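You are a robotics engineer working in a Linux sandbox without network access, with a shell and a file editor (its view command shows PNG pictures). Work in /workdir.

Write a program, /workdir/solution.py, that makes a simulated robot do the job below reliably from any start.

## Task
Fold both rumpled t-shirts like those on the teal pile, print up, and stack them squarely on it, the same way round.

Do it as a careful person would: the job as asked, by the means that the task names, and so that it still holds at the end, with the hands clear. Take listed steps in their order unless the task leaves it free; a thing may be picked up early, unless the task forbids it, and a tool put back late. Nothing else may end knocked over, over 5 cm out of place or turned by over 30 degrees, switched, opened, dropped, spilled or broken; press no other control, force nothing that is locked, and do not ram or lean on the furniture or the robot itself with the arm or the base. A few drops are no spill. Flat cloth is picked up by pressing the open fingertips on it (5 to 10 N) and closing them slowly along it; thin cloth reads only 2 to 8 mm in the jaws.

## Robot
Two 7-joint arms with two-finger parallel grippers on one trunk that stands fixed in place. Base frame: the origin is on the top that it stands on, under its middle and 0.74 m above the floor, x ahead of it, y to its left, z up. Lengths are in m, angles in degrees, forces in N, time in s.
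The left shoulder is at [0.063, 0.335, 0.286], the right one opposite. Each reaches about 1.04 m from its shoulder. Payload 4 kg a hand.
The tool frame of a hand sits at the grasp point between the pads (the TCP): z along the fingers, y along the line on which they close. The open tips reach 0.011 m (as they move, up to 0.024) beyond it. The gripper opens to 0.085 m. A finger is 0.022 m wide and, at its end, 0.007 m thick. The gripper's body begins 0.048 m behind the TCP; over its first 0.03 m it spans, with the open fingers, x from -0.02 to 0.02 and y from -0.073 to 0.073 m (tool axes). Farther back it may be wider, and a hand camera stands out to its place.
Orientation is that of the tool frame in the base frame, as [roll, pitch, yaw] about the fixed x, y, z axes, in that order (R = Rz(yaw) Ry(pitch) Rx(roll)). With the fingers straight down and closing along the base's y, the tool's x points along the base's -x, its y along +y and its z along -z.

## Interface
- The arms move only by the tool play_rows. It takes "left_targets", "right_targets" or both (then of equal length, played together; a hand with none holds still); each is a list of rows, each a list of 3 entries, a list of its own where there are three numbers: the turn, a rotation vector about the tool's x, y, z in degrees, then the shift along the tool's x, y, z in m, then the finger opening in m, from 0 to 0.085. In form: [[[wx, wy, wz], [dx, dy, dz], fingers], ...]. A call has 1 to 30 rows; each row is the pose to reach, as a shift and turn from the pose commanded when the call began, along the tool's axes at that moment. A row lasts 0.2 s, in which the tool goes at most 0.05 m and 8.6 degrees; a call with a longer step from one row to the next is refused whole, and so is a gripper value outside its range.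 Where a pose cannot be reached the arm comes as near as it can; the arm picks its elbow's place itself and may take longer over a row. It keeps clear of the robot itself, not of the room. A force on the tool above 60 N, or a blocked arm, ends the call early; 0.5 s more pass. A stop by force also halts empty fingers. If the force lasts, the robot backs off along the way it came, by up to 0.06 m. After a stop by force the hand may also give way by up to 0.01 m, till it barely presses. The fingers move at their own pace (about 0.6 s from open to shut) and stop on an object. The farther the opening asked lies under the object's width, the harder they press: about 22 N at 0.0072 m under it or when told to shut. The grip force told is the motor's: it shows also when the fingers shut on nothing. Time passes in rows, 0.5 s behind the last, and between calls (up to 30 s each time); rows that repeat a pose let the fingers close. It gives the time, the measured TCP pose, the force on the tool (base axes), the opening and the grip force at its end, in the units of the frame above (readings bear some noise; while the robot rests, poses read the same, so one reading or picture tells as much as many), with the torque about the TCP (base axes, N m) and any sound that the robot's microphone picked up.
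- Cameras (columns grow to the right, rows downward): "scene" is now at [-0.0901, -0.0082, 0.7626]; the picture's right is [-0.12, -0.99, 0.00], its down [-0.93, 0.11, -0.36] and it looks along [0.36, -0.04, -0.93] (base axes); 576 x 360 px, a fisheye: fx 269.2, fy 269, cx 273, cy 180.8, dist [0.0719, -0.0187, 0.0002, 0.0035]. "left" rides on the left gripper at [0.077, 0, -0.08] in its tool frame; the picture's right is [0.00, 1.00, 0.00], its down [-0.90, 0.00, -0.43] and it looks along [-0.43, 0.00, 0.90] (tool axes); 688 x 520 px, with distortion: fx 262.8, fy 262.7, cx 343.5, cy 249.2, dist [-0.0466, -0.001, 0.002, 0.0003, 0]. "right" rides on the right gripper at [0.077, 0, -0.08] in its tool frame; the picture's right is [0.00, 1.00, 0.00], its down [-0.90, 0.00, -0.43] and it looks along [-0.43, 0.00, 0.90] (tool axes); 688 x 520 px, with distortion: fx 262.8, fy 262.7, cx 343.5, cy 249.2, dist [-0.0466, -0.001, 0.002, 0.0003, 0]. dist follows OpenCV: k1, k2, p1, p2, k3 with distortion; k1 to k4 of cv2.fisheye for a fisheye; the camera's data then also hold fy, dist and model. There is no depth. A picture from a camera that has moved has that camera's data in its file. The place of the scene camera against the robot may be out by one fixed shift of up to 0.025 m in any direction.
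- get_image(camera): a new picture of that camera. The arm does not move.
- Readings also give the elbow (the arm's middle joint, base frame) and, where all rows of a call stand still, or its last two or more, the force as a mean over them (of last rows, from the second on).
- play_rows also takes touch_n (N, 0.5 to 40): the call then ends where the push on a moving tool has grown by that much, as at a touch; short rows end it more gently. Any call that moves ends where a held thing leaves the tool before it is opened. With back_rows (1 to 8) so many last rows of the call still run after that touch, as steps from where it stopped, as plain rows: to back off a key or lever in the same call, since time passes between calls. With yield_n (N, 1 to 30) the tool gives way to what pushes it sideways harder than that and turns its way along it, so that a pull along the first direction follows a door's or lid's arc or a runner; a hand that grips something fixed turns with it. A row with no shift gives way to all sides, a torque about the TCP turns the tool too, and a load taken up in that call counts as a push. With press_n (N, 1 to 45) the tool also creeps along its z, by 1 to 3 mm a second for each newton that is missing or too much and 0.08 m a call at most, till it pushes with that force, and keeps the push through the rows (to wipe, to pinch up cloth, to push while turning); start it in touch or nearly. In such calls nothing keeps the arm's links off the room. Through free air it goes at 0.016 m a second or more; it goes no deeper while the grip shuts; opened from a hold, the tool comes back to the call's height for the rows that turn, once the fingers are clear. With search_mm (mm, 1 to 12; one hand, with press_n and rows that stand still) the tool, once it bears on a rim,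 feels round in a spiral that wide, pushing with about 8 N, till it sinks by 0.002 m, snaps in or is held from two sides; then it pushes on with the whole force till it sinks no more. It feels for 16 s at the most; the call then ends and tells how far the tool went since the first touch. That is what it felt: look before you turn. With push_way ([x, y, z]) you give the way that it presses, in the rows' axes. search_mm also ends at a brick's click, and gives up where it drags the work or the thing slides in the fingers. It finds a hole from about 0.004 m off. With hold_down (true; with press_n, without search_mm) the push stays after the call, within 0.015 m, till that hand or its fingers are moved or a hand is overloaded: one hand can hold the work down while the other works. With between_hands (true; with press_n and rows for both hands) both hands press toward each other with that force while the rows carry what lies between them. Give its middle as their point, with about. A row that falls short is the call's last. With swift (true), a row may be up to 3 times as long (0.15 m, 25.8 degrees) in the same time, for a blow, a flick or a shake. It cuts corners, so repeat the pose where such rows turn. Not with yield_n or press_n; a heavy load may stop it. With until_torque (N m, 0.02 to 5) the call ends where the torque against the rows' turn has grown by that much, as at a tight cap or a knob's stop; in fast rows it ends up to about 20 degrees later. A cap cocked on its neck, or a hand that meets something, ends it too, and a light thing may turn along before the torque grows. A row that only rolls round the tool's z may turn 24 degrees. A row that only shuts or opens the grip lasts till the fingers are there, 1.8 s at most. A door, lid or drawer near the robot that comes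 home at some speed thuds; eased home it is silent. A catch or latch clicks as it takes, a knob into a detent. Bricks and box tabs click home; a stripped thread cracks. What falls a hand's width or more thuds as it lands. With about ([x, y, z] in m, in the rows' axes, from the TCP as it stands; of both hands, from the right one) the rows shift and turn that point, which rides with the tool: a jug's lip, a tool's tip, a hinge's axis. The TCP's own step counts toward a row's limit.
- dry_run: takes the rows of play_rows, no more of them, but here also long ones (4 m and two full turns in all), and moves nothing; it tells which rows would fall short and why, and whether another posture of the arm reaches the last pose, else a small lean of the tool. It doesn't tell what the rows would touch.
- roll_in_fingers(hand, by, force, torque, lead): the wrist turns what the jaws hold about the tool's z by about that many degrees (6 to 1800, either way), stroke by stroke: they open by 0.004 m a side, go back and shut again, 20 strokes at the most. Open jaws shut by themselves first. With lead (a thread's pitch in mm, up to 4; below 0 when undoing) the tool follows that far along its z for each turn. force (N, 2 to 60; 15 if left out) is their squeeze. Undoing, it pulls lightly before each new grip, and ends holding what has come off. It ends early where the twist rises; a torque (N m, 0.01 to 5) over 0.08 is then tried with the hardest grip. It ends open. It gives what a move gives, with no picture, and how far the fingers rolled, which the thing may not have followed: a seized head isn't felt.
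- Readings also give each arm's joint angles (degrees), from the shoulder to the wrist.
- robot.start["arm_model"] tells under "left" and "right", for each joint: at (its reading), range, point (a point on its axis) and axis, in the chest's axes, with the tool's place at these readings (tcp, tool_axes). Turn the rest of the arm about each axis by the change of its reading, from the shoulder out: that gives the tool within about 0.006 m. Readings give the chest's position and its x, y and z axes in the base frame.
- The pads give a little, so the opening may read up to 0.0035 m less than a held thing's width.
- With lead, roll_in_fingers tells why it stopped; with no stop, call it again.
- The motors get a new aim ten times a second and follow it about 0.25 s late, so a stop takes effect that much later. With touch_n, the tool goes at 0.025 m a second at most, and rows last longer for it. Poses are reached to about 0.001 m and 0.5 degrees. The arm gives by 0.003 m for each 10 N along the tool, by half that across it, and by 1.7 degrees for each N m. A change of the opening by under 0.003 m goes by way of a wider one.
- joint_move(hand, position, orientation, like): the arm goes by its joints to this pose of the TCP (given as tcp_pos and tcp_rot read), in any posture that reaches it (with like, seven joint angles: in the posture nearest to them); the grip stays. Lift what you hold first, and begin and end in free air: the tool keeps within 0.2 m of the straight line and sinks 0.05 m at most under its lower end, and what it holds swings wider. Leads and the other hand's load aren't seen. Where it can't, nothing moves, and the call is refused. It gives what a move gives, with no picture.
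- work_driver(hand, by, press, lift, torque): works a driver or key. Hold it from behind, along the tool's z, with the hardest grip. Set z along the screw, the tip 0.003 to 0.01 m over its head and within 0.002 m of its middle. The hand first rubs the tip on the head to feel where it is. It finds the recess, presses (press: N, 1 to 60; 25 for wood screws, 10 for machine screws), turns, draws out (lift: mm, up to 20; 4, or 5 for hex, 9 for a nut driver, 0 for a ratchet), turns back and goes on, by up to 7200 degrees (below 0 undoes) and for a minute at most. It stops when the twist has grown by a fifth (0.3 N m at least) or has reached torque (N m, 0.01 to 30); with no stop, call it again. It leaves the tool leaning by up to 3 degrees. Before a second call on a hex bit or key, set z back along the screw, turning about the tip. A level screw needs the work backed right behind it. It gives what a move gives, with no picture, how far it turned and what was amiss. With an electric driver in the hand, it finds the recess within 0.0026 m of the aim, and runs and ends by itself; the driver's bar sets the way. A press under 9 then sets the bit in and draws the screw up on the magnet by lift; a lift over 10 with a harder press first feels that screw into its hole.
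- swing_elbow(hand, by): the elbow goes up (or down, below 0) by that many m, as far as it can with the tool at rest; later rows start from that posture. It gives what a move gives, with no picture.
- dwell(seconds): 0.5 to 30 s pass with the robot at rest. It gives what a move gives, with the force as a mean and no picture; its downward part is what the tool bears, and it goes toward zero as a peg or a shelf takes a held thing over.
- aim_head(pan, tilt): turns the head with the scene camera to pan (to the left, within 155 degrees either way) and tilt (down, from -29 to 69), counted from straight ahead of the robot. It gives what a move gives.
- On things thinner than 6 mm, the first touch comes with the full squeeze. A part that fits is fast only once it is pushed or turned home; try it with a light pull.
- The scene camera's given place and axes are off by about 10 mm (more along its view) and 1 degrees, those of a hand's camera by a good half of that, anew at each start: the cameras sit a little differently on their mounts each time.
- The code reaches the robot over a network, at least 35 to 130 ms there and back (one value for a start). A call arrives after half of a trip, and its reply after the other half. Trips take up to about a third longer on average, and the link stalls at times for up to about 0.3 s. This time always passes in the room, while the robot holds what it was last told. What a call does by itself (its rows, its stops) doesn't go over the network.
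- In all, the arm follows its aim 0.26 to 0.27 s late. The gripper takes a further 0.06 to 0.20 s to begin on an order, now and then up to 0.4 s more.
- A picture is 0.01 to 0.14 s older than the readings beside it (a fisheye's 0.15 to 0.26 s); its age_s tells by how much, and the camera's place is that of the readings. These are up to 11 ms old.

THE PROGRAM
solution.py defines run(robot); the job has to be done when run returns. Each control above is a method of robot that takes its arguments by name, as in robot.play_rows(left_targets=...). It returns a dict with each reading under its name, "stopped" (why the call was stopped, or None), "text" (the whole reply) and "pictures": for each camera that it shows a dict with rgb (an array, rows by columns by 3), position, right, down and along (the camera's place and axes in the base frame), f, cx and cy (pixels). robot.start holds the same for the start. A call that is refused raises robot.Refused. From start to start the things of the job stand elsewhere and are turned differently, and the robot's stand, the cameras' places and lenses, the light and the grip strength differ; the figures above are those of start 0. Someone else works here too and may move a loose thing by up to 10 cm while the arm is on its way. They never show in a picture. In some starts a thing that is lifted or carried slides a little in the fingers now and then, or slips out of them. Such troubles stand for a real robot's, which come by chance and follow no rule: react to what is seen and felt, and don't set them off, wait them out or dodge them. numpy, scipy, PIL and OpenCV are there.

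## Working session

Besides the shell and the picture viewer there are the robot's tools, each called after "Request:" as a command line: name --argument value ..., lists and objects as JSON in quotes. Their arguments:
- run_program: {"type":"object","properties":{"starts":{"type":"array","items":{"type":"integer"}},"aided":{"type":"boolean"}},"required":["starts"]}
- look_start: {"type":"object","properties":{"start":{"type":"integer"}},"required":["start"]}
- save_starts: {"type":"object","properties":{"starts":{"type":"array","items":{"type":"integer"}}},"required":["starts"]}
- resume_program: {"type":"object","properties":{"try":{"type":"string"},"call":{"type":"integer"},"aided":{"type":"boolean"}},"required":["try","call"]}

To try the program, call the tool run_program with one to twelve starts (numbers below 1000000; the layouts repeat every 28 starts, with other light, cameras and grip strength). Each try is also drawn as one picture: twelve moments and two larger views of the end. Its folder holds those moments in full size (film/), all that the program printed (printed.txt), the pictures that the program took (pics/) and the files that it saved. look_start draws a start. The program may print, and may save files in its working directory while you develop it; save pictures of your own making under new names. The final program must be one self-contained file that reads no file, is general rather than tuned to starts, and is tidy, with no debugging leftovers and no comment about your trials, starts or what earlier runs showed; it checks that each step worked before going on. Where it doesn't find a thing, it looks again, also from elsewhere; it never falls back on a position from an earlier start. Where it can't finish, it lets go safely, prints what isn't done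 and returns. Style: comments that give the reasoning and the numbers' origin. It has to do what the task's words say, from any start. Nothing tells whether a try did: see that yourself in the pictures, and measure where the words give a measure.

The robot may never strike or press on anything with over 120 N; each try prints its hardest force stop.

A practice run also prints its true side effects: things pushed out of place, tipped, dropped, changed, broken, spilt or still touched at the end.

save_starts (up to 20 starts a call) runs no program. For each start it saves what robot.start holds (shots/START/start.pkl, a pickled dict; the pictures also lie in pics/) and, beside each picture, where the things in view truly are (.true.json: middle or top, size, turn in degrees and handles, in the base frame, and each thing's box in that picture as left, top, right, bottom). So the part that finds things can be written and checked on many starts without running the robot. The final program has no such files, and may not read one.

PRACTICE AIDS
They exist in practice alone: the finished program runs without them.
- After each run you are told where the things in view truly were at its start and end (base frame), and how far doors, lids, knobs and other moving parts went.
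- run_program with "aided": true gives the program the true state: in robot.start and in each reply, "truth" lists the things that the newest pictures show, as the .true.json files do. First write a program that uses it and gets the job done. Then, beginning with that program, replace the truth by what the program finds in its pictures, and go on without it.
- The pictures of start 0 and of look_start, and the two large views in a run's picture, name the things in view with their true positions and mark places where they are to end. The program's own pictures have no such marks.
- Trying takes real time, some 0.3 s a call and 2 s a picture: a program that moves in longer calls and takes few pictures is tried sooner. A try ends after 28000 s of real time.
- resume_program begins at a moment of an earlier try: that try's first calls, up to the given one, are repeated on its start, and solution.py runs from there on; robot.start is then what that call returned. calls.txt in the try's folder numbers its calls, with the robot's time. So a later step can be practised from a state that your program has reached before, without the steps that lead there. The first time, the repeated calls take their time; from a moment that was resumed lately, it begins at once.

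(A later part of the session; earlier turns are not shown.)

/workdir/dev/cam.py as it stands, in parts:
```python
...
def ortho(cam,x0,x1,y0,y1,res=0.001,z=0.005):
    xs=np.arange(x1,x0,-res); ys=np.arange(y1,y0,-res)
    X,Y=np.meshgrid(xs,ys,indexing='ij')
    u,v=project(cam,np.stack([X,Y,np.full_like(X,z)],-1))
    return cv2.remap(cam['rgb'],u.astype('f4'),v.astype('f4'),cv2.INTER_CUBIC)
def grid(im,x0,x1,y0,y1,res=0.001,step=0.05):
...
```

```bash
cd /workdir; cat dev/proj.py dev/see.py dev/kin.py dev/tab.py dev/cam.py
```

```text
import numpy as np, cv2
def project(cam,P):
    P=np.asarray(P,float)-cam['position']
    x,y,z=P@cam['right'],P@cam['down'],P@cam['along']
    d=cam['dist']; zz=np.maximum(z,1e-6)
    a,b=x/zz,y/zz; r2=a*a+b*b
    if cam['model']=='fisheye':
        r=np.sqrt(r2)+1e-12; t=np.arctan(r); t2=t*t
        k=t*(1+t2*(d[0]+t2*(d[1]+t2*(d[2]+t2*d[3]))))/r
        u,v=a*k,b*k; ok=z>0.01
    else:
        k=1+r2*(d[0]+r2*(d[1]+r2*d[4]))
        u=a*k+2*d[2]*a*b+d[3]*(r2+2*a*a); v=b*k+d[2]*(r2+2*b*b)+2*d[3]*a*b
        ok=(z>0.01)&(r2<4.5)
    return np.where(ok,cam['cx']+cam['f']*u,-1e4),np.where(ok,cam['cy']+cam['fy']*v,-1e4)
from scipy import ndimage as ndi
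RES=0.002; X1,Y1=0.72,0.52; NX,NY=420,710
GX,GY=np.meshgrid(X1-RES*np.arange(NX),Y1-RES*np.arange(NY),indexing='ij')
def xy(mask): return np.stack([GX[mask],GY[mask]],1)
def cell(p): p=np.asarray(p); return np.stack([(Y1-p[...,1])/RES,(X1-p[...,0])/RES],-1)
def top_view(cam,z=0.006):
    u,v=project(cam,np.stack([GX,GY,np.full_like(GX,z)],-1))
    h,w=cam['rgb'].shape[:2]
    seen=(u>2)&(u<w-3)&(v>2)&(v<h-3)
    if cam['model']!='fisheye': seen&=(v<278)|((abs(u-cam['cx'])<80)&(v<425))
    rgb=cv2.remap(cv2.GaussianBlur(cam['rgb'],(0,0),0.6),u.astype('f4'),v.astype('f4'),cv2.INTER_LINEAR)
    return rgb,seen
def classes(rgb,seen):
    r,g,b=np.moveaxis(rgb.astype('f4')+1,2,0)
    brown=seen&(r>1.12*g)&(g>1.1*b)&(g>35)
    tr,tg,tb=[np.median(c[brown]) for c in (r,g,b)]
    rg,bg=r/g/(tr/tg),b/g/(tb/tg)
    table=seen&(abs(rg-1)<0.1)&(abs(bg-1)<0.2)&(g<1.4*tg)
    teal=seen&(rg<0.62)&(bg>1.1)&(bg<2.1)
    cream=seen&(rg<0.9)&(rg>0.62)&(bg<1.36)&(g>1.3*tg)
    purple=seen&(rg>0.85)&(bg>1.9)&(g>0.4*tg)
    return table,teal,cream,purple
def cloth(rgb,seen):
    table,teal,cream,purple=classes(rgb,seen)
    teal=ndi.binary_opening(teal,iterations=1)
    near=ndi.distance_transform_edt(~teal)*RES<0.05
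    m=ndi.binary_fill_holes(ndi.binary_closing(teal|((cream|purple)&near),iterations=2))
    return m,(cream|purple)&m
def blob_at(m,p):
    lab,n=ndi.label(m); best=None
    for k in range(1,n+1):
        b=lab==k
        if b.sum()*RES**2<0.008: continue
        d=np.linalg.norm(xy(b).mean(0)-p)
        if best is None or d<best[0]: best=(d,b)
    return best[1]
SH={'left':np.array([0.063,0.335,0.286]),'right':np.array([0.063,-0.335,0.286])}
def reach_ok(h,q):
    M=rot(q).as_matrix(); W=np.array(q[:3])-0.31*M[:,2]; d=W-SH[h]; D=np.linalg.norm(d)
    if not 0.256<D<0.72: return False
    phi=np.degrees(np.arctan2(d[1],d[0]))
    if abs(q[3]-phi-180)>145: return False
    k=(0.421**2-0.314**2+D*D)/(2*D); e=d/D; up=np.array([0,0,1.])-e[2]*e; up/=np.linalg.norm(up)
    E=SH[h]+k*e+np.sqrt(0.421**2-k*k)*up
    if (W-E)@M[:,2]/0.314<np.cos(np.radians(110)): return False
    for P in (np.array(q[:3]),np.array(q[:3])+M@[0.07,0,-0.09],np.array(q[:3])-0.15*M[:,2],W):
        if np.hypot(*P[:2])<0.14 or np.hypot(P[0]-0.06,abs(P[1])-0.33)<0.12: return False
    return True
TAB={0: ([0.5435, -0.0008, 0.3209, 0.5506, -0.4736, 0.2619], [(0.0, 0.218, 0.154), (0.0, 0.155, -0.59)]), 1: ([0.3754, 0.0214, 0.2733, 0.5479, -0.4991, 0.2627], [(-4.3, 0.234, 0.151), (1.4, 0.213, -0.562)]), 2: ([0.5421, 0.0373, 0.3207, 0.4895, -0.5345, 0.3283], [(18.6, 0.246, 0.122), (7.3, 0.145, -0.534)]), 3: ([0.5425, 0.0319, 0.3125, 0.4742, -0.5234, 0.3434], [(6.1, 0.197, 0.192), (21.5, 0.186, -0.525)]), 4: ([0.5431, 0.0188, 0.3211, 0.4403, -0.4458, 0.3153], [(8.4, 0.214, 0.194), (23.9, 0.212, -0.519)]), 5: ([0.4473, 0.1069, 0.2817, 0.5037, -0.2788, 0.2775], [(14.3, 0.172, 0.197), (20.9, 0.147, -0.52)]), 6: ([0.5421, -0.0381, 0.2854, 0.4091, -0.358, 0.2749], [(19.4, 0.245, 0.189), (18.4, 0.243, -0.555)]), 7: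 ([0.3687, 0.0751, 0.3388, 0.5608, -0.4026, 0.244], [(10.0, 0.232, 0.163), (1.2, 0.197, -0.535)]), 8: ([0.5416, 0.0427, 0.2932, 0.5286, -0.4767, 0.2764], [(-1.0, 0.248, 0.141), (24.5, 0.207, -0.59)]), 9: ([0.3739, -0.0436, 0.2813, 0.4009, -0.4822, 0.3236], [(14.7, 0.143, 0.201), (-6.1, 0.124, -0.584)]), 10: ([0.5417, -0.0431, 0.3471, 0.4112, -0.4021, 0.3119], [(24.1, 0.181, 0.19), (23.0, 0.216, -0.547)]), 11: ([0.5431, -0.014, 0.2902, 0.4715, -0.4436, 0.2779], [(6.4, 0.244, 0.131), (25.4, 0.188, -0.581)]), 12: ([0.5425, 0.0302, 0.3012, 0.4231, -0.4628, 0.3342], [(7.3, 0.26, 0.193), (26.3, 0.241, -0.545)]), 13: ([0.5427, 0.0226, 0.2893, 0.4682, -0.5291, 0.2441], [(9.3, 0.227, 0.201), (18.1, 0.201, -0.51)]), 14: ([0.3752, 0.0288, 0.2778, 0.5092, -0.5112, 0.2522], [(12.4, 0.229, 0.203), (19.0, 0.158, -0.559)]), 15: ([0.5426, -0.0356, 0.2996, 0.5189, -0.4553, 0.2703], [(38.5, 0.208, 0.198), (17.1, 0.198, -0.513)]), 16: ([0.5404, 0.0568, 0.3139, 0.4533, -0.5162, 0.2679], [(-4.8, 0.202, 0.123), (8.5, 0.148, -0.538)]), 17: ([0.543, 0.0213, 0.3368, 0.5326, -0.472, 0.2696], [(38.7, 0.244, 0.206), (-3.4, 0.249, -0.577)]), 18: ([0.5428, -0.0149, 0.3305, 0.4094, -0.4751, 0.2761], [(19.3, 0.247, 0.168), (1.1, 0.163, -0.587)]), 19: ([0.4578, 0.0436, 0.2649, 0.4068, -0.477, 0.3337], [(35.3, 0.193, 0.213), (12.8, 0.156, -0.511)]), 20: ([0.3759, -0.0152, 0.2584, 0.4188, -0.4524, 0.3292], [(18.4, 0.242, 0.206), (4.1, 0.217, -0.566)]), 21: ([0.4579, 0.0407, 0.2616, 0.4185, -0.3471, 0.2966], [(16.0, 0.243, 0.21), (23.5, 0.161, -0.544)]), 22: ([0.3762, -0.0064, 0.2519, 0.448, -0.5108, 0.316], [(23.3, 0.228, 0.166), (-1.2, 0.241, -0.592)]), 23: ([0.3764, 0.0061, 0.2761, 0.4299, -0.4163, 0.2861], [(15.6, 0.213, 0.174), (-7.9, 0.219, -0.564)]), 24: ([0.5408, 0.0532, 0.3114, 0.4202, -0.4654, 0.2753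], [(28.8, 0.187, 0.213), (10.4, 0.184, -0.611)]), 25: ([0.376, 0.013, 0.2642, 0.3997, -0.3681, 0.3267], [(11.0, 0.252, 0.209), (25.9, 0.179, -0.592)]), 26: ([0.4404, 0.1322, 0.2787, 0.5016, -0.3076, 0.2481], [(31.0, 0.228, 0.173), (6.0, 0.146, -0.528)]), 27: ([0.3761, 0.0104, 0.2487, 0.3912, -0.4524, 0.3262], [(18.7, 0.204, 0.193), (10.2, 0.224, -0.562)])}
def which(robot):
    v=np.array(robot.start['left_tcp_pos']+robot.start['right_tcp_pos'])
    return min(TAB,key=lambda i:np.abs(v-TAB[i][0]).max())
def tf(i,k,p):
    th,x,y=TAB[i][1][k]; _,x0,y0=TAB[0][1][k]; t=np.radians(th)
    R=np.array([[np.cos(t),-np.sin(t)],[np.sin(t),np.cos(t)]])
    return R@(np.array(p)-[x0,y0])+[x,y]
import numpy as np, cv2
def project(cam,P):
    P=np.asarray(P,float)-cam['position']
    x,y,z=P@cam['right'],P@cam['down'],P@cam['along']
    d=cam['dist']; zz=np.maximum(z,1e-6)
    a,b=x/zz,y/zz; r2=a*a+b*b
    if cam['model']=='fisheye':
        r=np.sqrt(r2)+1e-12; t=np.arctan(r); t2=t*t
        k=t*(1+t2*(d[0]+t2*(d[1]+t2*(d[2]+t2*d[3]))))/r
        u,v=a*k,b*k; ok=z>0.01
    else:
        k=1+r2*(d[0]+r2*(d[1]+r2*d[4]))
        u=a*k+2*d[2]*a*b+d[3]*(r2+2*a*a); v=b*k+d[2]*(r2+2*b*b)+2*d[3]*a*b
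        ok=(z>0.01)&(r2<4.5)
    return np.where(ok,cam['cx']+cam['f']*u,-1e4),np.where(ok,cam['cy']+cam['fy']*v,-1e4)
def ortho(cam,x0,x1,y0,y1,res=0.001,z=0.005):
    xs=np.arange(x1,x0,-res); ys=np.arange(y1,y0,-res)
    X,Y=np.meshgrid(xs,ys,indexing='ij')
    u,v=project(cam,np.stack([X,Y,np.full_like(X,z)],-1))
    return cv2.remap(cam['rgb'],u.astype('f4'),v.astype('f4'),cv2.INTER_CUBIC)
def grid(im,x0,x1,y0,y1,res=0.001,step=0.05):
    im=np.ascontiguousarray(im[:,:,::-1])
    for x in np.arange(np.ceil(x0/step)*step,x1,step):
        r=int(round((x1-x)/res)); cv2.putText(im,f'{x:.2f}',(0,r+4),0,0.35,(0,255,255),1)
        for y in np.arange(np.ceil(y0/step)*step,y1,step):
            cv2.drawMarker(im,(int(round((y1-y)/res)),r),(0,255,255),0,4)
    for y in np.arange(np.ceil(y0/step)*step,y1,step):
        cv2.putText(im,f'{y:.2f}',(int((y1-y)/res)-14,10),0,0.35,(0,255,255),1)
    return im
def ray(cam,u,v):
    K=np.array([[cam['f'],0,cam['cx']],[0,cam['fy'],cam['cy']],[0,0,1.]])
    pt=np.array([[[u,v]]],float)
    q=cv2.fisheye.undistortPoints(pt,K,np.array(cam['dist'],float)) if cam['model']=='fisheye' else cv2.undistortPoints(pt,K,np.array(cam['dist'],float))
    a,b=q.ravel(); return cam['along']+a*cam['right']+b*cam['down']
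def hit(cam,u,v,z=0):
    d=ray(cam,u,v); return cam['position']+d*(z-cam['position'][2])/d[2]
```

```bash
cd /workdir; cat dev/e1.py dev/multi.py dev/show.py; cat shots/0/pics/000_scene.true.json 2>/dev/null | head -60; ls shots/0 shots/0/pics; cat runs/008_start8/log.txt | cut -c1-220
```

```text
def run(robot):
    a=Arms(robot); i=which(robot); rng=np.random.default_rng(i); used=[]
    C={'left':np.array(TAB[i][1][0][1:]),'right':np.array(TAB[i][1][1][1:])}
    for rnd in range(6):
        a.go(both(z=0.3),dict(left=dict(p=[0.24,0.14,0.4],yaw=180,pitch=-4,g=0.085),right=dict(p=[0.2,-0.58,0.4],yaw=180,pitch=-4,g=0.085)))
        t={}; info={}
        for h in HANDS:
            rgb,seen=top_view(shot(a,h)); m,_=cloth(rgb,seen); m=blob_at(m,C[h])
            cs=max(cv2.findContours(m.astype('u1'),cv2.RETR_EXTERNAL,cv2.CHAIN_APPROX_NONE)[0],key=len)[:,0]
            P=np.stack([X1-RES*cs[:,1],Y1-RES*cs[:,0]],1); n=len(P); far=ndi.distance_transform_edt(seen)*RES
            op=rng.choice([0.03,0.045]); pitch=rng.choice([0,14,28]); ins=rng.choice([-0.004,0.008])
            for k in rng.permutation(n):
                A,B=P[k-12],P[(k+12)%n]; d=B-A
                if np.linalg.norm((A+B)/2-P[k])>0.004 or far[cs[k,1],cs[k,0]]<0.02 or any(np.linalg.norm(P[k]-u)<0.06 for u in used): continue
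                nrm=np.array([-d[1],d[0]])/np.linalg.norm(d); c=cell(P[k]+0.012*nrm).round().astype(int)
                if not m[c[1],c[0]]: nrm=-nrm
                p=P[k]+nrm*(ins+op/2); y0=np.degrees(np.arctan2(d[1],d[0]))
                ok=[(y,s*pitch) for y in (y0,y0+180,y0+360) for s in (1,-1) if all(reach_ok(h,[*p,z,y,s*pitch]) for z in (0.025,0.1,0.3))]
                if ok:
                    y,pt=min(ok,key=lambda o:abs(o[0]-180)); t[h]=(p,y,pt,op); used.append(P[k]); info[h]=(op,pitch,ins,np.round(P[k],3).tolist()); break
        if not t: continue
        speed=rng.choice([1,5,10]); press=rng.choice([5,10])
        a.go({h:dict(p=[*v[0],0.3],yaw=v[1],pitch=v[2],g=v[3]) for h,v in t.items()},{h:dict(z=0.05) for h in t},dict(n=2,**{h:dict(z=tipz(v[2])+0.003) for h,v in t.items()}))
        if 'out of reach' in a.last['text']: brief(a,'REACH'); continue
        t0=a.last['t']
        a.go(dict(n=3,**{h:{} for h in t}),dict(n=int(speed),**{h:dict(g=0,yaw=v[1]+0.6*speed) for h,v in t.items()}),dict(n=2,**{h:dict(yaw=v[1]+0.6*speed-1.5) for h,v in t.items()}),press_n=float(press))
        r0=a.last
        a.go(dict(n=2,**{h:dict(z=0.07) for h in t})); r1=a.last
        for h in t:
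            log('P',h,*info[h][:3],speed,press,r0[h+'_gripper_width']*1000,r0[h+'_finger_force'],r1[h+'_gripper_width']*1000,r1[h+'_finger_force'],r0[h+'_wrist_force'][2],round(r0['t']-t0,1),round(r0[h+'_tcp_pos'][2]-tipz(t[h][2]),4),int(bool(r1['stopped'])),*info[h][3])
        a.go({h:dict(z=0.04) for h in t},dict(n=2,**{h:dict(g=0.04) for h in t}),{h:dict(z=0.12) for h in t})
    brief(a,'end')
import sys,pickle,cv2,numpy as np,glob,os
sys.path.insert(0,'dev'); from cam import *
# usage: run starts pics cols [W]   ; pics: list of index or ('o',index)
run=sys.argv[1]; starts=eval(sys.argv[2]); idx=eval(sys.argv[3]); cols=int(sys.argv[4]); W=int(sys.argv[5]) if len(sys.argv)>5 else 400
box=eval(sys.argv[6]) if len(sys.argv)>6 else (0.0,0.62,-0.22,0.42)
ims=[]; H=int(W*(box[1]-box[0])/(box[3]-box[2]))
for s in starts:
    p=pickle.load(open(glob.glob(f'runs/{run}_*start{s}')[0]+'/pics.pkl','rb'))
    for i in idx:
        o=np.zeros((H,W,3),'u1')
        try:
            if isinstance(i,str):
                c=p[int(i)][1]; r=(box[3]-box[2])/W; im=grid(ortho(c,*box,r),*box,r,0.1)
            else:
                im=p[i][1]['rgb'][:,:,::-1]
                if p[i][0]=='scene': im=im[:,90:460]
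                k=min(W/im.shape[1],H/im.shape[0]); im=cv2.resize(im,None,fx=k,fy=k,interpolation=cv2.INTER_AREA)
            o[:im.shape[0],:im.shape[1]]=im[:H,:W]
        except IndexError: pass
        cv2.putText(o,f's{s} #{i}',(4,H-6),0,0.5,(0,255,255),1); ims.append(o)
while len(ims)%cols: ims.append(np.zeros((H,W,3),'u1'))
cv2.imwrite('dev/v.png',np.vstack([np.hstack(ims[r:r+cols]) for r in range(0,len(ims),cols)]))
import sys,pickle,cv2,numpy as np,glob,os
d=sys.argv[1] if len(sys.argv)>1 and sys.argv[1]!='-' else sorted(glob.glob('runs/*'))[-1]
p=pickle.load(open(d+'/pics.pkl','rb'))
idx=eval(sys.argv[2]) if len(sys.argv)>2 else range(len(p))
cols=int(sys.argv[3]) if len(sys.argv)>3 else 3
W=int(sys.argv[4]) if len(sys.argv)>4 else 480; H=W*3//4
ims=[]
for i in idx:
    im=p[i][1]['rgb'][:,:,::-1]; k=min(W/im.shape[1],H/im.shape[0]); im=cv2.resize(im,None,fx=k,fy=k,interpolation=cv2.INTER_AREA)
    o=np.zeros((H,W,3),'u1'); o[:im.shape[0],:im.shape[1]]=im[:H,:W]; cv2.putText(o,f'{i} {p[i][0]}',(4,16),0,0.55,(0,255,255),1); ims.append(o)
while len(ims)%cols: ims.append(np.zeros((H,W,3),'u1'))
cv2.imwrite('dev/v.png',np.vstack([np.hstack(ims[r:r+cols]) for r in range(0,len(ims),cols)]))
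print(d,len(p))
{"time_s": 0.0, "things": [{"name": "teal t-shirt", "centre": [0.218, 0.154, 0.009], "corners": [[0.048, 0.247, 0.002], [0.034, 0.06, 0.015], [0.344, 0.043, 0.001], [0.374, 0.221, 0.003]], "top_z": 0.043, "box": [170, 134, 247, 250]}, {"name": "teal t-shirt", "centre": [0.155, -0.59, 0.009], "corners": [[0.282, -0.447, 0.007], [-0.001, -0.527, 0.007], [0.035, -0.744, 0.006], [0.27, -0.73, 0.002]], "top_z": 0.038, "box": [393, 129, 483, 229]}, {"name": "folded teal t-shirt", "centre": [0.443, -0.196, 0.03], "size": [0.18, 0.199, 0.02], "yaw": -89.0, "tilt": 0, "foot_top_z": [0.02, 0.041], "box": [285, 79, 343, 129]}, {"name": "folded teal t-shirt", "centre": [0.45, -0.202, 0.01], "size": [0.18, 0.199, 0.02], "yaw": -91.0, "tilt": 0, "foot_top_z": [-0.002, 0.022], "box": [292, 121, 342, 130]}]}shots/0:
pics
start.pkl

shots/0/pics:
000_left.json
000_left.png
000_left.true.json
000_right.json
000_right.png
000_right.true.json
000_scene.json
000_scene.png
000_scene.true.json
start 8
pinch: t=12.8 real=51 |l [0.293 0.242 0.029] F[-0.1 -0.5 6.5] w=3.8 g=32.4 |r [0.354 0.049 0.028] F[-1.0 0.9 7.8] w=6.6 g=5.1
up: t=15.9 real=84 |l [0.5 0.211 0.414] F[0.5 -0.5 -0.5] w=3.8 g=31.8 |r [0.499 0.004 0.414] F[0.3 0.1 -0.7] w=3.8 g=32.9
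stretch: t=17.5 real=96 |l [0.5 0.226 0.417] F[-0.3 -1.9 0.0] w=3.8 g=32.1 |r [0.5 -0.009 0.416] F[1.1 1.2 -0.3] w=3.8 g=33.0
     stopped in row 5 (left hand): the force on the tool changed by as much as was asked; the commanded pose now lies on the row's line
lay: t=21.4 real=129 |l [0.228 0.222 0.115] F[-0.5 -2.3 -0.1] w=3.8 g=32.5 |r [0.197 -0.006 0.091] F[0.7 1.6 -0.9] w=3.8 g=32.7
     left hand out of reach, approached as far as the arm can: row 13 (row 13: joint 4 at its end (1 is at the shoulder); short by 0.03
look: t=26.5 real=156 |l [0.259 0.113 0.418] F[0.2 0.0 -0.2] w=85.3 g=0.1 |r [0.334 -0.348 0.251] F[0.1 -0.4 0.3] w=40.4 g=0.1
hem [0.406 0.272] [0.468 0.014] 0.265345058367402 13.51253063578602
pinch: t=34.0 real=245 |l [0.395 0.252 0.026] F[0.1 -2.6 6.4] w=2.9 g=30.7 |r [0.456 0.032 0.026] F[-0.1 2.9 5.1] w=3.4 g=32.2
up: t=37.2 real=305 |l [0.251 0.213 0.455] F[0.2 0.2 0.2] w=2.9 g=30.3 |r [0.25 0.009 0.454] F[-0.5 0.0 -0.8] w=3.4 g=32.6
stretch: t=38.9 real=316 |l [0.25 0.224 0.456] F[-0.3 -1.9 -1.1] w=2.9 g=30.3 |r [0.249 -0.004 0.454] F[-1.1 2.1 -0.5] w=3.4 g=33.0
     stopped in row 5 (left hand): the force on the tool changed by as much as was asked; the commanded pose now lies on the row's line
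lay: t=43.3 real=358 |l [0.532 0.221 0.036] F[0.3 -0.9 0.2] w=2.9 g=30.8 |r [0.531 0.001 0.035] F[0.3 1.2 -0.2] w=3.4 g=33.0
end: t=48.6 real=381 |l [0.26 0.11 0.422] F[0.6 0.5 -0.6] w=85.3 g=0.0 |r [0.33 -0.35 0.251] F[-0.6 0.6 -0.1] w=40.1 g=0.0
```

View /workdir/start0/pics/000_scene.png

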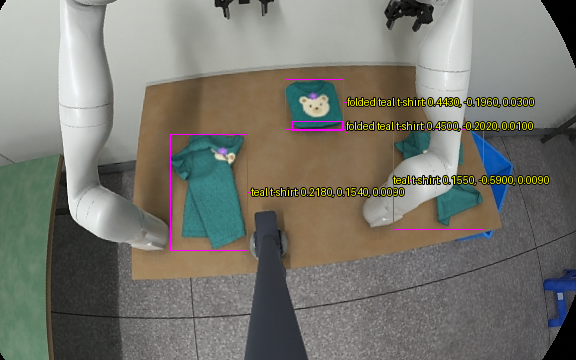

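```bash
cd /workdir; python3 - <<'E'
import pickle,glob
for d in sorted(glob.glob('runs/0*')):
    try:
        p=pickle.load(open(d+'/pics.pkl','rb')); print(d,[c for c,_ in p])
    except Exception as e: print(d,'-')
E
python3 dev/multi.py 008 "[2,8,11,12]" "['0','1','2','3']" 4 380 "(0.0,0.66,-0.22,0.42)"
```

```text
runs/002_start1 -
runs/004_start0 ['left', 'right', 'left', 'right', 'left', 'right', 'scene']
runs/005_start0 ['left', 'left', 'scene', 'right', 'left', 'left']
runs/006_start0 ['left', 'right', 'scene', 'scene', 'left', 'scene']
runs/006_start1 ['left', 'right', 'scene', 'scene', 'left', 'scene']
runs/006_start16 ['left', 'right', 'scene', 'scene', 'left', 'scene']
runs/006_start8 ['left', 'right', 'scene', 'scene', 'left', 'scene']
runs/007_start1 ['scene', 'left']
runs/007_start11 ['scene', 'left']
runs/007_start12 ['scene', 'left']
runs/007_start18 ['scene', 'left']
runs/007_start2 ['scene', 'left']
runs/007_start22 ['scene', 'left']
runs/007_start7 ['scene', 'left']
runs/007_start8 ['scene', 'left']
runs/008_start11 ['left', 'scene', 'left', 'scene']
runs/008_start12 ['left', 'scene', 'left', 'scene']
runs/008_start2 ['left', 'scene', 'left', 'scene']
runs/008_start8 ['left', 'scene', 'left', 'scene']
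runs/009_start8 ['left', 'left']
runs/010_start8 ['left', 'left']
runs/011_start8 ['left', 'left', 'left', 'scene', 'scene', 'right', 'scene']
runs/012_start8 ['left', 'scene', 'scene', 'right', 'scene']
runs/013_start1 ['left', 'right', 'left', 'right', 'left', 'right', 'left', 'right', 'left', 'right', 'left', 'right']
runs/013_start11 ['left', 'right', 'left', 'right', 'left', 'right', 'left', 'right', 'left', 'right', 'left', 'right']
runs/013_start12 ['left', 'right', 'left', 'right', 'left', 'right', 'left', 'right', 'left', 'right', 'left', 'right']
runs/013_start17 ['left', 'right', 'left', 'right', 'left', 'right', 'left', 'right', 'left', 'right', 'left', 'right']
runs/013_start18 ['left', 'right', 'left', 'right', 'left', 'right', 'left', 'right', 'left', 'right', 'left', 'right']
runs/013_start2 ['left', 'right', 'left', 'right', 'left', 'right', 'left', 'right', 'left', 'right', 'left', 'right']
runs/013_start20 ['left', 'right', 'left', 'right', 'left', 'right', 'left', 'right', 'left', 'right', 'left', 'right']
runs/013_start22 ['left', 'right', 'left', 'right', 'left', 'right', 'left', 'right', 'left', 'right', 'left', 'right']
runs/013_start6 ['left', 'right', 'left', 'right', 'left', 'right', 'left', 'right', 'left', 'right', 'left', 'right']
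runs/013_start8 ['left', 'right', 'left', 'right', 'left', 'right', 'left', 'right', 'left', 'right', 'left', 'right']
```

View /workdir/dev/v.png

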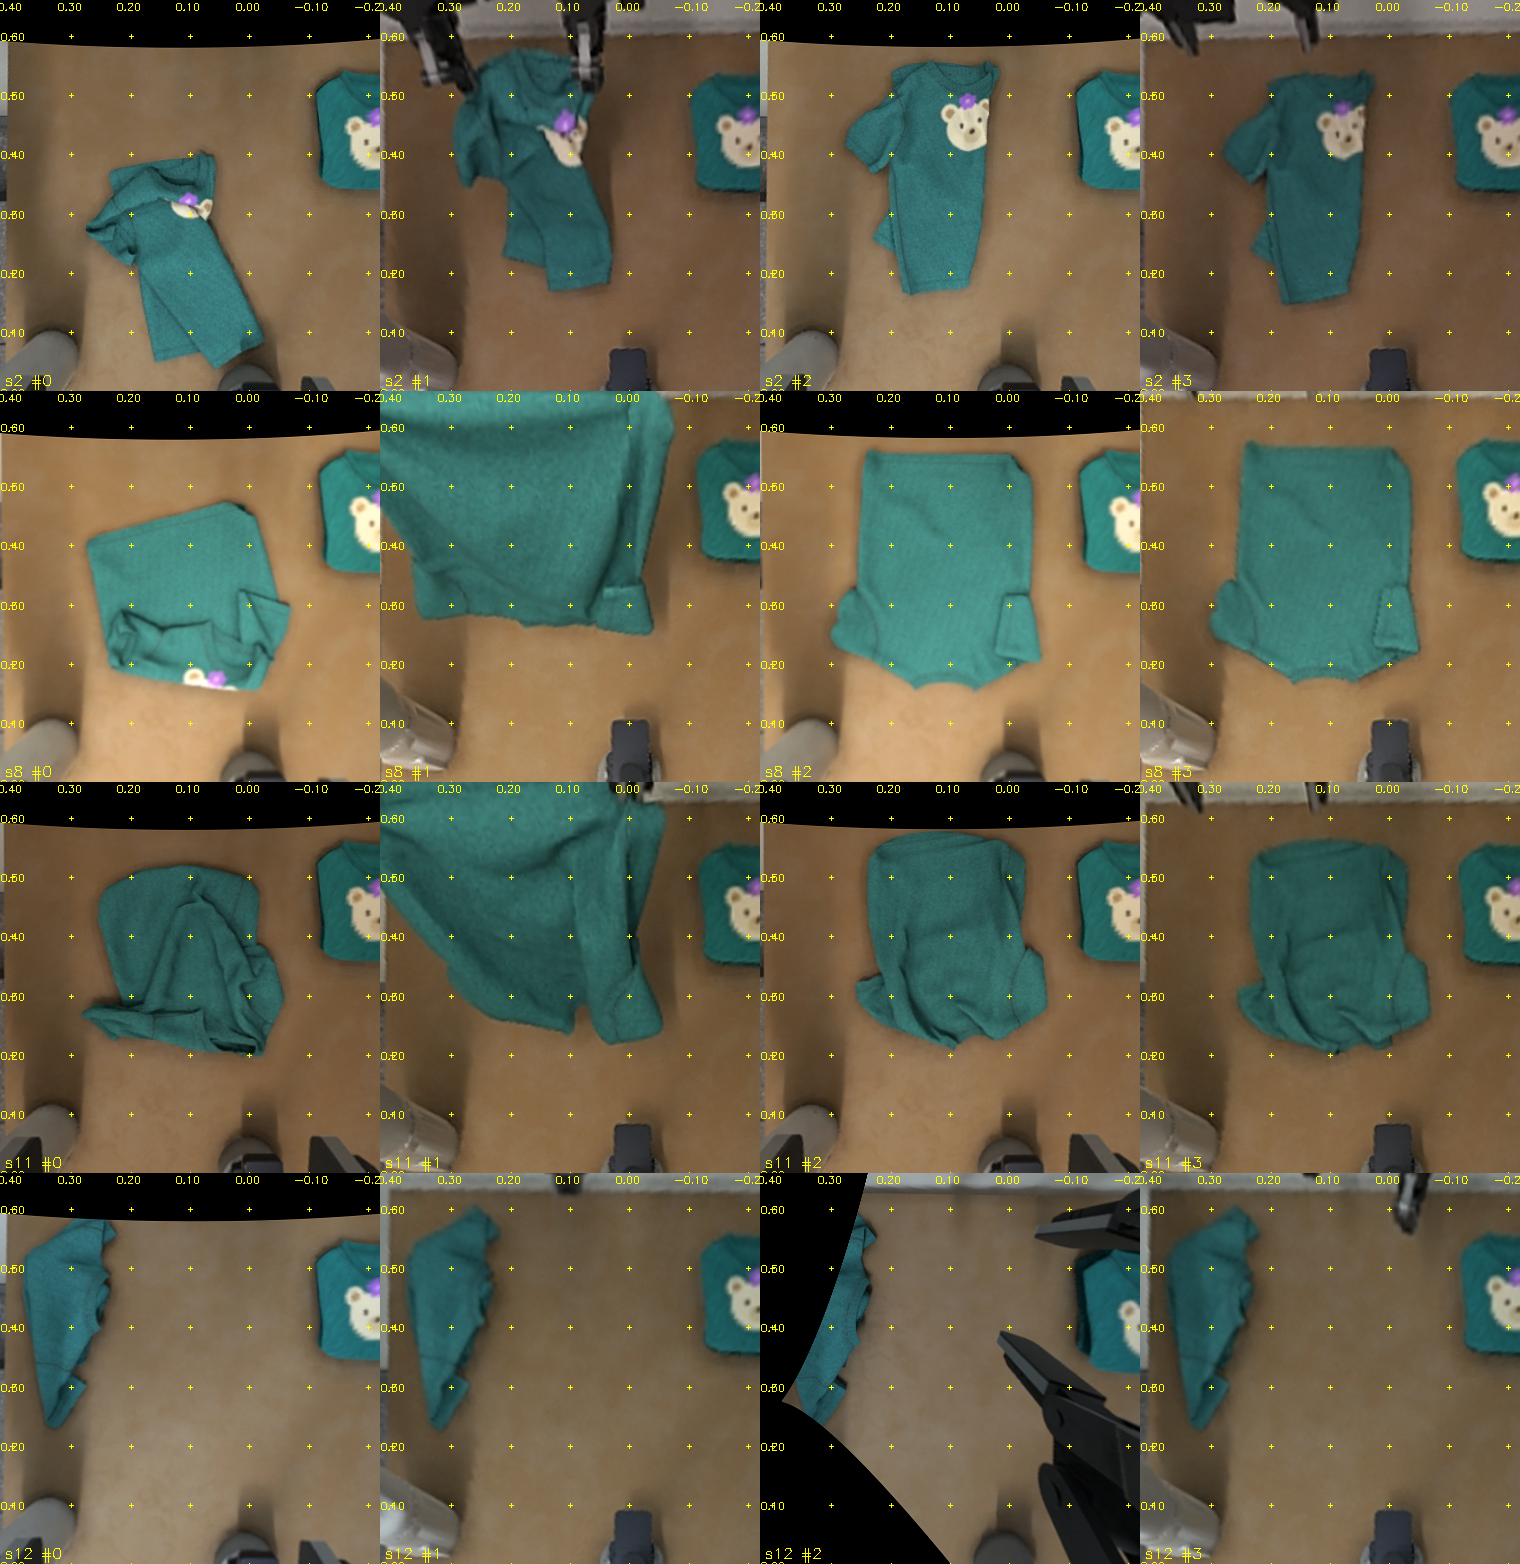

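```bash
cd /workdir; python3 dev/multi.py 007 "[1,2,7,8,11,12,18,22]" "['1']" 4 380 "(0.0,0.66,-0.22,0.42)"; cp dev/v.png dev/v1.png; python3 dev/multi.py 013 "[1,17]" "['0','1']" 2 700 "(-0.05,0.55,-0.85,0.42)"; python3 - <<'E'
import sys,pickle,cv2,numpy as np
sys.path.insert(0,'dev'); from cam import *
p=pickle.load(open('runs/013_start1/pics.pkl','rb'))
a=grid(ortho(p[0][1],0.0,0.45,-0.05,0.35,0.0006),0.0,0.45,-0.05,0.35,0.0006)
b=grid(ortho(p[1][1],0.0,0.45,-0.77,-0.37,0.0006),0.0,0.45,-0.77,-0.37,0.0006)
w=min(a.shape[0],b.shape[0])
cv2.imwrite('dev/v.png',np.hstack([a[:w],b[:w]]))
E
for s in 1 2 7 8 11 12 18 22; do echo $s; cut -c1-170 runs/007_start$s/log.txt | head -5; done
```

```text
1
start 1
over: t=8.1 real=13 |l [0.326 0.215 0.05] F[-0.5 0.9 0.4] w=45.2 g=0.0 |r [0.332 0.053 0.051] F[-0.2 0.1 0.3] w=45.2 g=0.0
down: t=9.1 real=31 |l [0.326 0.215 0.026] F[-0.4 -0.3 6.3] w=45.4 g=0.9 |r [0.332 0.052 0.026] F[0.1 0.0 1.2] w=45.2 g=0.2
shut: t=14.7 real=165 |l [0.327 0.212 0.028] F[-0.4 -5.9 9.7] w=6.5 g=14.6 |r [0.333 0.056 0.028] F[0.5 4.0 4.4] w=3.8 g=28.5
up: t=17.6 real=236 |l [0.462 0.208 0.42] F[-1.9 -2.1 -0.2] w=6.5 g=13.3 |r [0.459 0.053 0.42] F[0.9 2.7 -0.9] w=3.8 g=29.0
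2
start 2
over: t=8.4 real=13 |l [0.255 0.233 0.05] F[-0.1 -0.7 0.1] w=30.4 g=0.0 |r [0.376 0.069 0.051] F[-0.6 -0.5 0.5] w=30.3 g=0.1
down: t=9.5 real=27 |l [0.255 0.232 0.029] F[0.1 -0.2 1.7] w=30.4 g=0.1 |r [0.376 0.069 0.028] F[0.0 0.9 -0.5] w=30.3 g=0.1
press: t=10.7 real=43 |l [0.255 0.232 0.028] F[-0.7 -1.2 5.3] w=30.4 g=0.1 |r [0.377 0.069 0.026] F[-0.7 -0.1 7.1] w=30.4 g=0.3
shut: t=12.1 real=71 |l [0.255 0.232 0.029] F[0.7 -1.0 9.4] w=4.5 g=10.3 |r [0.378 0.071 0.027] F[0.2 1.7 7.5] w=4.8 g=31.5
7
start 7
over: t=8.3 real=13 |l [0.306 0.249 0.049] F[-0.3 -0.3 0.5] w=45.3 g=0.0 |r [0.352 0.092 0.049] F[0.3 -0.8 -0.9] w=45.2 g=0.0
down: t=9.3 real=30 |l [0.305 0.249 0.027] F[-0.1 0.1 1.5] w=45.7 g=0.6 |r [0.352 0.091 0.025] F[-0.8 1.4 3.8] w=45.2 g=0.6
shut: t=11.7 real=83 |l [0.305 0.247 0.029] F[0.7 -4.2 8.8] w=7.8 g=5.5 |r [0.353 0.095 0.027] F[-0.6 4.2 5.0] w=4.3 g=33.5
up: t=14.6 real=132 |l [0.459 0.207 0.418] F[-0.9 -2.8 -0.3] w=6.6 g=3.3 |r [0.463 0.05 0.422] F[1.4 3.1 -0.9] w=4.3 g=33.9
8
start 8
over: t=8.2 real=13 |l [0.295 0.242 0.05] F[-0.2 -0.1 0.1] w=30.3 g=0.2 |r [0.352 0.042 0.05] F[-0.6 -0.3 0.2] w=30.2 g=0.0
down: t=9.3 real=28 |l [0.295 0.241 0.028] F[-0.4 0.2 10.2] w=31.2 g=0.8 |r [0.353 0.046 0.027] F[-0.1 -0.7 5.0] w=30.2 g=0.1
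shut: t=11.6 real=73 |l [0.295 0.241 0.029] F[0.9 -3.4 10.0] w=4.1 g=33.2 |r [0.353 0.048 0.028] F[1.5 1.3 6.4] w=3.7 g=33.0
up: t=14.5 real=123 |l [0.461 0.258 0.416] F[-1.4 -7.3 0.4] w=4.1 g=32.8 |r [0.46 0.002 0.421] F[1.2 6.4 -0.4] w=4.0 g=32.8
11
start 11
over: t=8.4 real=11 |l [0.275 0.237 0.051] F[0.0 0.4 -0.5] w=29.9 g=0.0 |r [0.36 0.053 0.049] F[0.5 -0.7 0.6] w=30.5 g=0.0
down: t=9.3 real=25 |l [0.274 0.236 0.029] F[0.0 0.3 0.9] w=29.9 g=0.1 |r [0.36 0.053 0.027] F[0.0 0.9 1.8] w=30.5 g=0.3
shut: t=11.1 real=56 |l [0.274 0.236 0.029] F[-0.5 -0.9 7.1] w=3.4 g=27.0 |r [0.361 0.056 0.027] F[-0.4 2.4 7.9] w=3.7 g=26.3
up: t=13.9 real=105 |l [0.461 0.259 0.416] F[-0.1 -5.7 0.6] w=3.4 g=26.3 |r [0.461 0.003 0.419] F[0.9 4.5 -0.4] w=4.4 g=27.1
12
start 12
over: t=8.2 real=11 |l [0.291 0.299 0.049] F[-0.3 -0.4 -1.2] w=29.9 g=0.0 |r [0.378 0.116 0.05] F[-0.6 0.1 -0.3] w=30.3 g=0.1
down: t=9.2 real=27 |l [0.291 0.298 0.028] F[-1.0 -0.5 8.0] w=30.2 g=1.1 |r [0.378 0.115 0.026] F[-0.1 0.2 4.9] w=30.4 g=0.1
shut: t=11.1 real=62 |l [0.291 0.298 0.029] F[-0.5 -2.5 12.2] w=6.6 g=5.8 |r [0.378 0.117 0.027] F[0.1 0.9 5.9] w=6.4 g=7.3
up: t=14.1 real=114 |l [0.459 0.259 0.421] F[0.3 -3.8 -0.1] w=3.6 g=27.1 |r [0.46 0.001 0.421] F[0.5 2.8 0.3] w=6.4 g=7.8
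18
start 18
over: t=8.4 real=14 |l [0.306 0.264 0.05] F[0.1 -0.1 -0.6] w=45.6 g=0.0 |r [0.378 0.118 0.05] F[0.7 -0.2 -0.8] w=45.2 g=0.1
down: t=9.4 real=30 |l [0.305 0.264 0.029] F[-0.7 -1.2 1.0] w=45.6 g=0.0 |r [0.379 0.118 0.028] F[-0.3 -0.3 -0.1] w=45.2 g=0.0
shut: t=15.6 real=139 |l [0.306 0.262 0.028] F[1.2 -3.4 6.1] w=6.4 g=12.6 |r [0.378 0.122 0.027] F[-1.6 3.5 7.1] w=6.9 g=6.4
up: t=18.4 real=204 |l [0.461 0.206 0.417] F[-1.3 -4.8 0.0] w=6.4 g=12.9 |r [0.46 0.053 0.414] F[1.6 4.6 -1.1] w=4.9 g=20.5
22
start 22
over: t=8.5 real=8 |l [0.278 0.264 0.051] F[-0.5 0.3 -0.1] w=45.4 g=0.1 |r [0.364 0.125 0.05] F[-0.2 0.2 -0.6] w=45.4 g=0.1
down: t=9.6 real=19 |l [0.279 0.267 0.03] F[-0.1 0.8 -0.1] w=45.4 g=0.0 |r [0.364 0.125 0.028] F[-0.6 0.4 -0.7] w=45.4 g=0.0
press: t=11.4 real=47 |l [0.278 0.266 0.026] F[0.0 -0.8 7.1] w=44.7 g=1.3 |r [0.364 0.127 0.024] F[0.5 -0.4 5.2] w=45.6 g=1.0
shut: t=13.1 real=82 |l [0.279 0.263 0.029] F[1.0 -6.2 12.1] w=6.4 g=12.5 |r [0.364 0.13 0.027] F[-1.4 3.7 8.6] w=5.6 g=20.7
```

View /workdir/dev/v1.png

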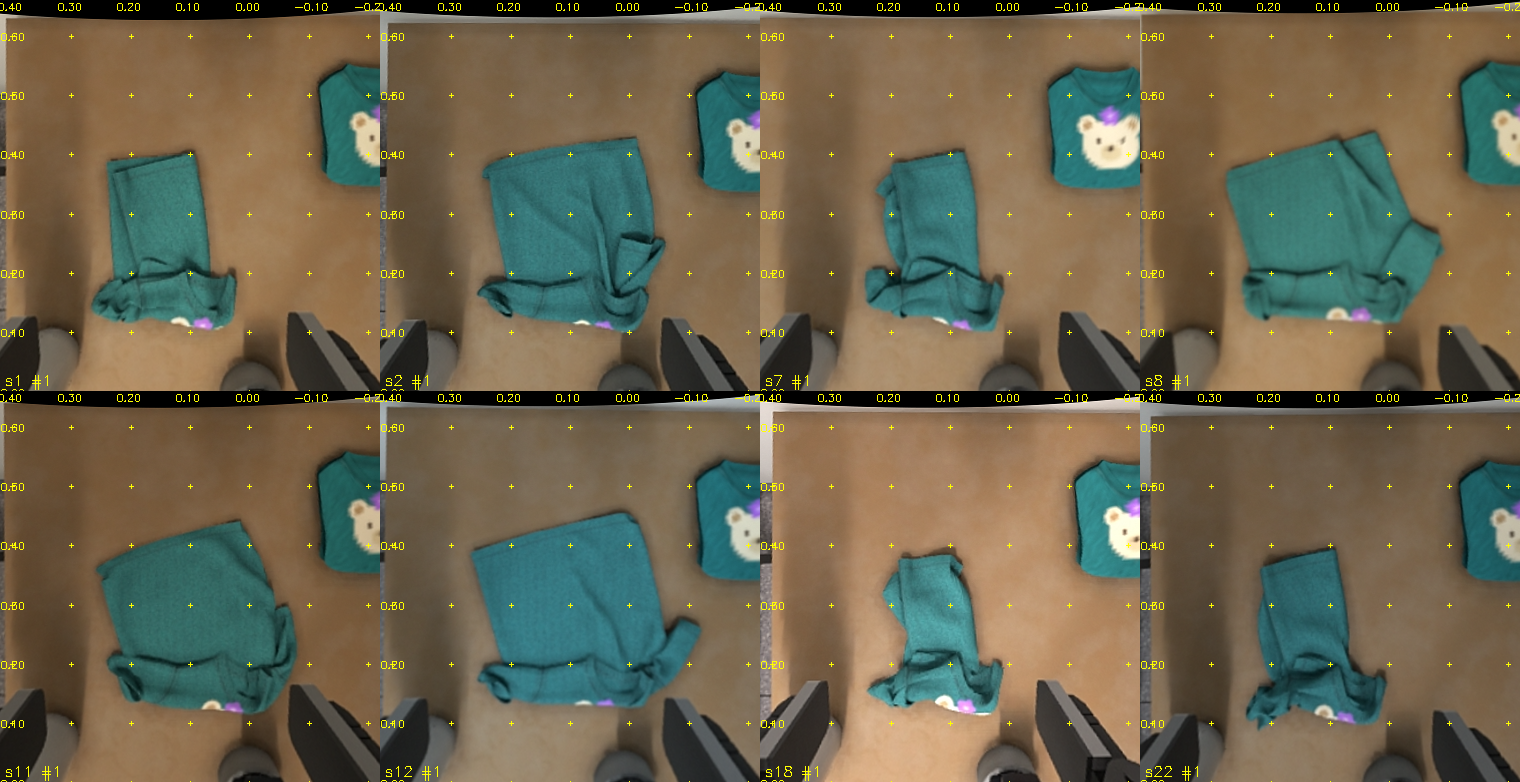

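View /workdir/dev/v.png

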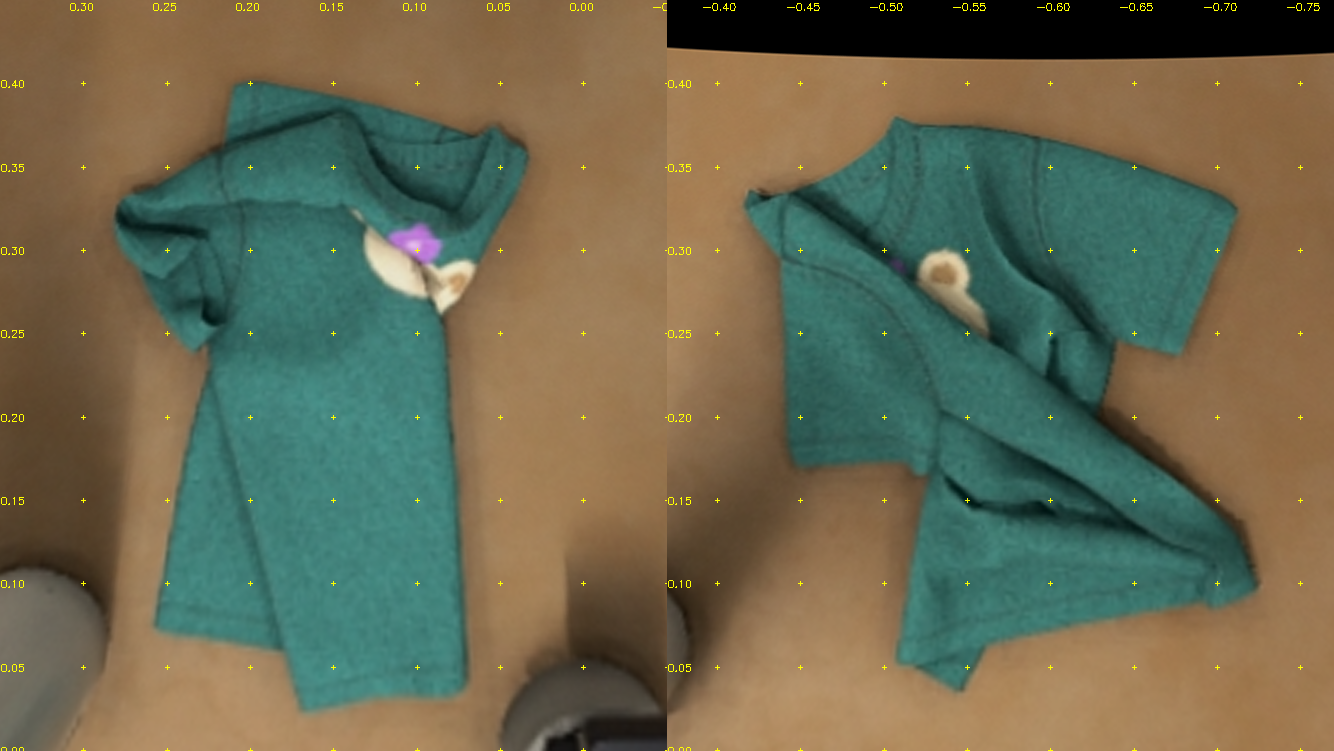

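```bash
cd /workdir; python3 - <<'E'
import sys,pickle,cv2,numpy as np
sys.path.insert(0,'dev'); from cam import *
ims=[]
box=(0.1,0.6,-0.1,0.32)
for r,i in (('009',0),('009',1),('010',0),('010',1),('011',0),('011',1),('011',2),('012',0)):
    p=pickle.load(open(f'runs/{r}_start8/pics.pkl','rb'))
    im=grid(ortho(p[i][1],*box,0.0011),*box,0.0011,0.1); cv2.putText(im,f'{r} {i}',(150,440),0,0.5,(0,255,255),1); ims.append(im)
cv2.imwrite('dev/v.png',np.vstack([np.hstack(ims[:4]),np.hstack(ims[4:])]))
E
cut -c1-200 runs/009_start8/log.txt runs/010_start8/log.txt; tail -5 runs/012_start8/calls.txt | cut -c1-200
```

```text
0 {'left': array([2.604e-01, 1.123e-01, 4.217e-01, 1.802e+02, 7.100e+00, 8.490e-02]), 'right': array([ 3.291e-01, -3.524e-01,  2.511e-01,  1.800e+02,  1.000e-01,
        4.050e-02])}
180 1.0 every row is in reach ['every row is in reach']
in15 0.4 every row is in reach ['every row is in reach']
in25 0.5 every row is in reach ['every row is in reach']
out15 0.5 every row is in reach ['every row is in reach']
mix 0.5 every row is in reach ['every row is in reach']
pinch: t=54.7 real=345 |r [0.248 -0.027 0.028] F[0.0 -0.5 7.7] w=6.5 g=3.8 |l [0.516 -0.026 0.026] F[-1.1 0.3 7.1] w=3.1 g=32.2
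arc: t=57.0 real=369 |r [0.243 0.082 0.037] F[-0.4 0.3 -0.3] w=2.8 g=32.6 |l [0.515 0.077 0.036] F[1.0 0.1 1.3] w=3.1 g=32.6
pinch: t=72.3 real=409 |l [0.253 0.285 0.029] F[-0.5 0.6 8.7] w=0.5 g=20.5 |r [0.539 0.232 0.028] F[0.5 -0.5 5.9] w=2.4 g=32.9
arc: t=75.8 real=429 |l [0.252 0.267 0.068] F[-0.8 -0.6 -0.2] w=0.3 g=12.6 |r [0.54 0.224 0.04] F[-0.2 0.3 0.7] w=2.4 g=32.9
     stopped in row 3 (left hand): the held thing left the tool; the commanded pose is now the measured one
end: t=81.5 real=440 |l [0.263 0.108 0.42] F[0.1 -0.3 -0.5] w=85.0 g=0.0 |r [0.33 -0.35 0.252] F[0.1 -0.4 -0.1] w=35.4 g=0.2
1 {'left': array([2.599e-01, 1.121e-01, 4.219e-01, 1.801e+02, 7.200e+00, 8.490e-02]), 'right': array([ 3.293e-01, -3.520e-01,  2.509e-01,  1.800e+02,  1.000e-01,
        4.040e-02])}
pinch: t=53.6 real=323 |r [0.245 -0.03 0.028] F[0.7 -0.3 7.4] w=6.0 g=3.5 |l [0.255 0.284 0.029] F[0.8 -1.0 4.6] w=0.6 g=31.3
arc: t=55.9 real=339 |r [0.243 0.081 0.037] F[0.6 -0.5 0.5] w=3.0 g=33.0
arc: t=62.0 real=375 |l [0.254 0.099 0.04] F[0.1 0.2 -0.3] w=0.6 g=30.9
pinch: t=72.8 real=410 |r [0.516 -0.023 0.026] F[-0.1 1.0 7.1] w=0.0 g=25.6 |l [0.539 0.232 0.024] F[0.0 -0.2 8.1] w=0.0 g=26.4
arc: t=75.0 real=418 |r [0.512 0.072 0.035] F[0.7 0.3 0.3] w=0.0 g=25.6
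arc: t=81.2 real=432 |l [0.536 0.153 0.038] F[-0.1 0.1 0.7] w=0.0 g=26.3
end: t=85.8 real=451 |l [0.259 0.113 0.42] F[-0.5 0.5 -0.8] w=85.1 g=0.2 |r [0.332 -0.352 0.246] F[-0.6 0.1 -1.4] w=35.2 g=0.0
51 125.2 s get_image
52 128.0 s play_rows
53 132.0 s play_rows
54 132.2 s get_image
55 132.3 s get_image
```

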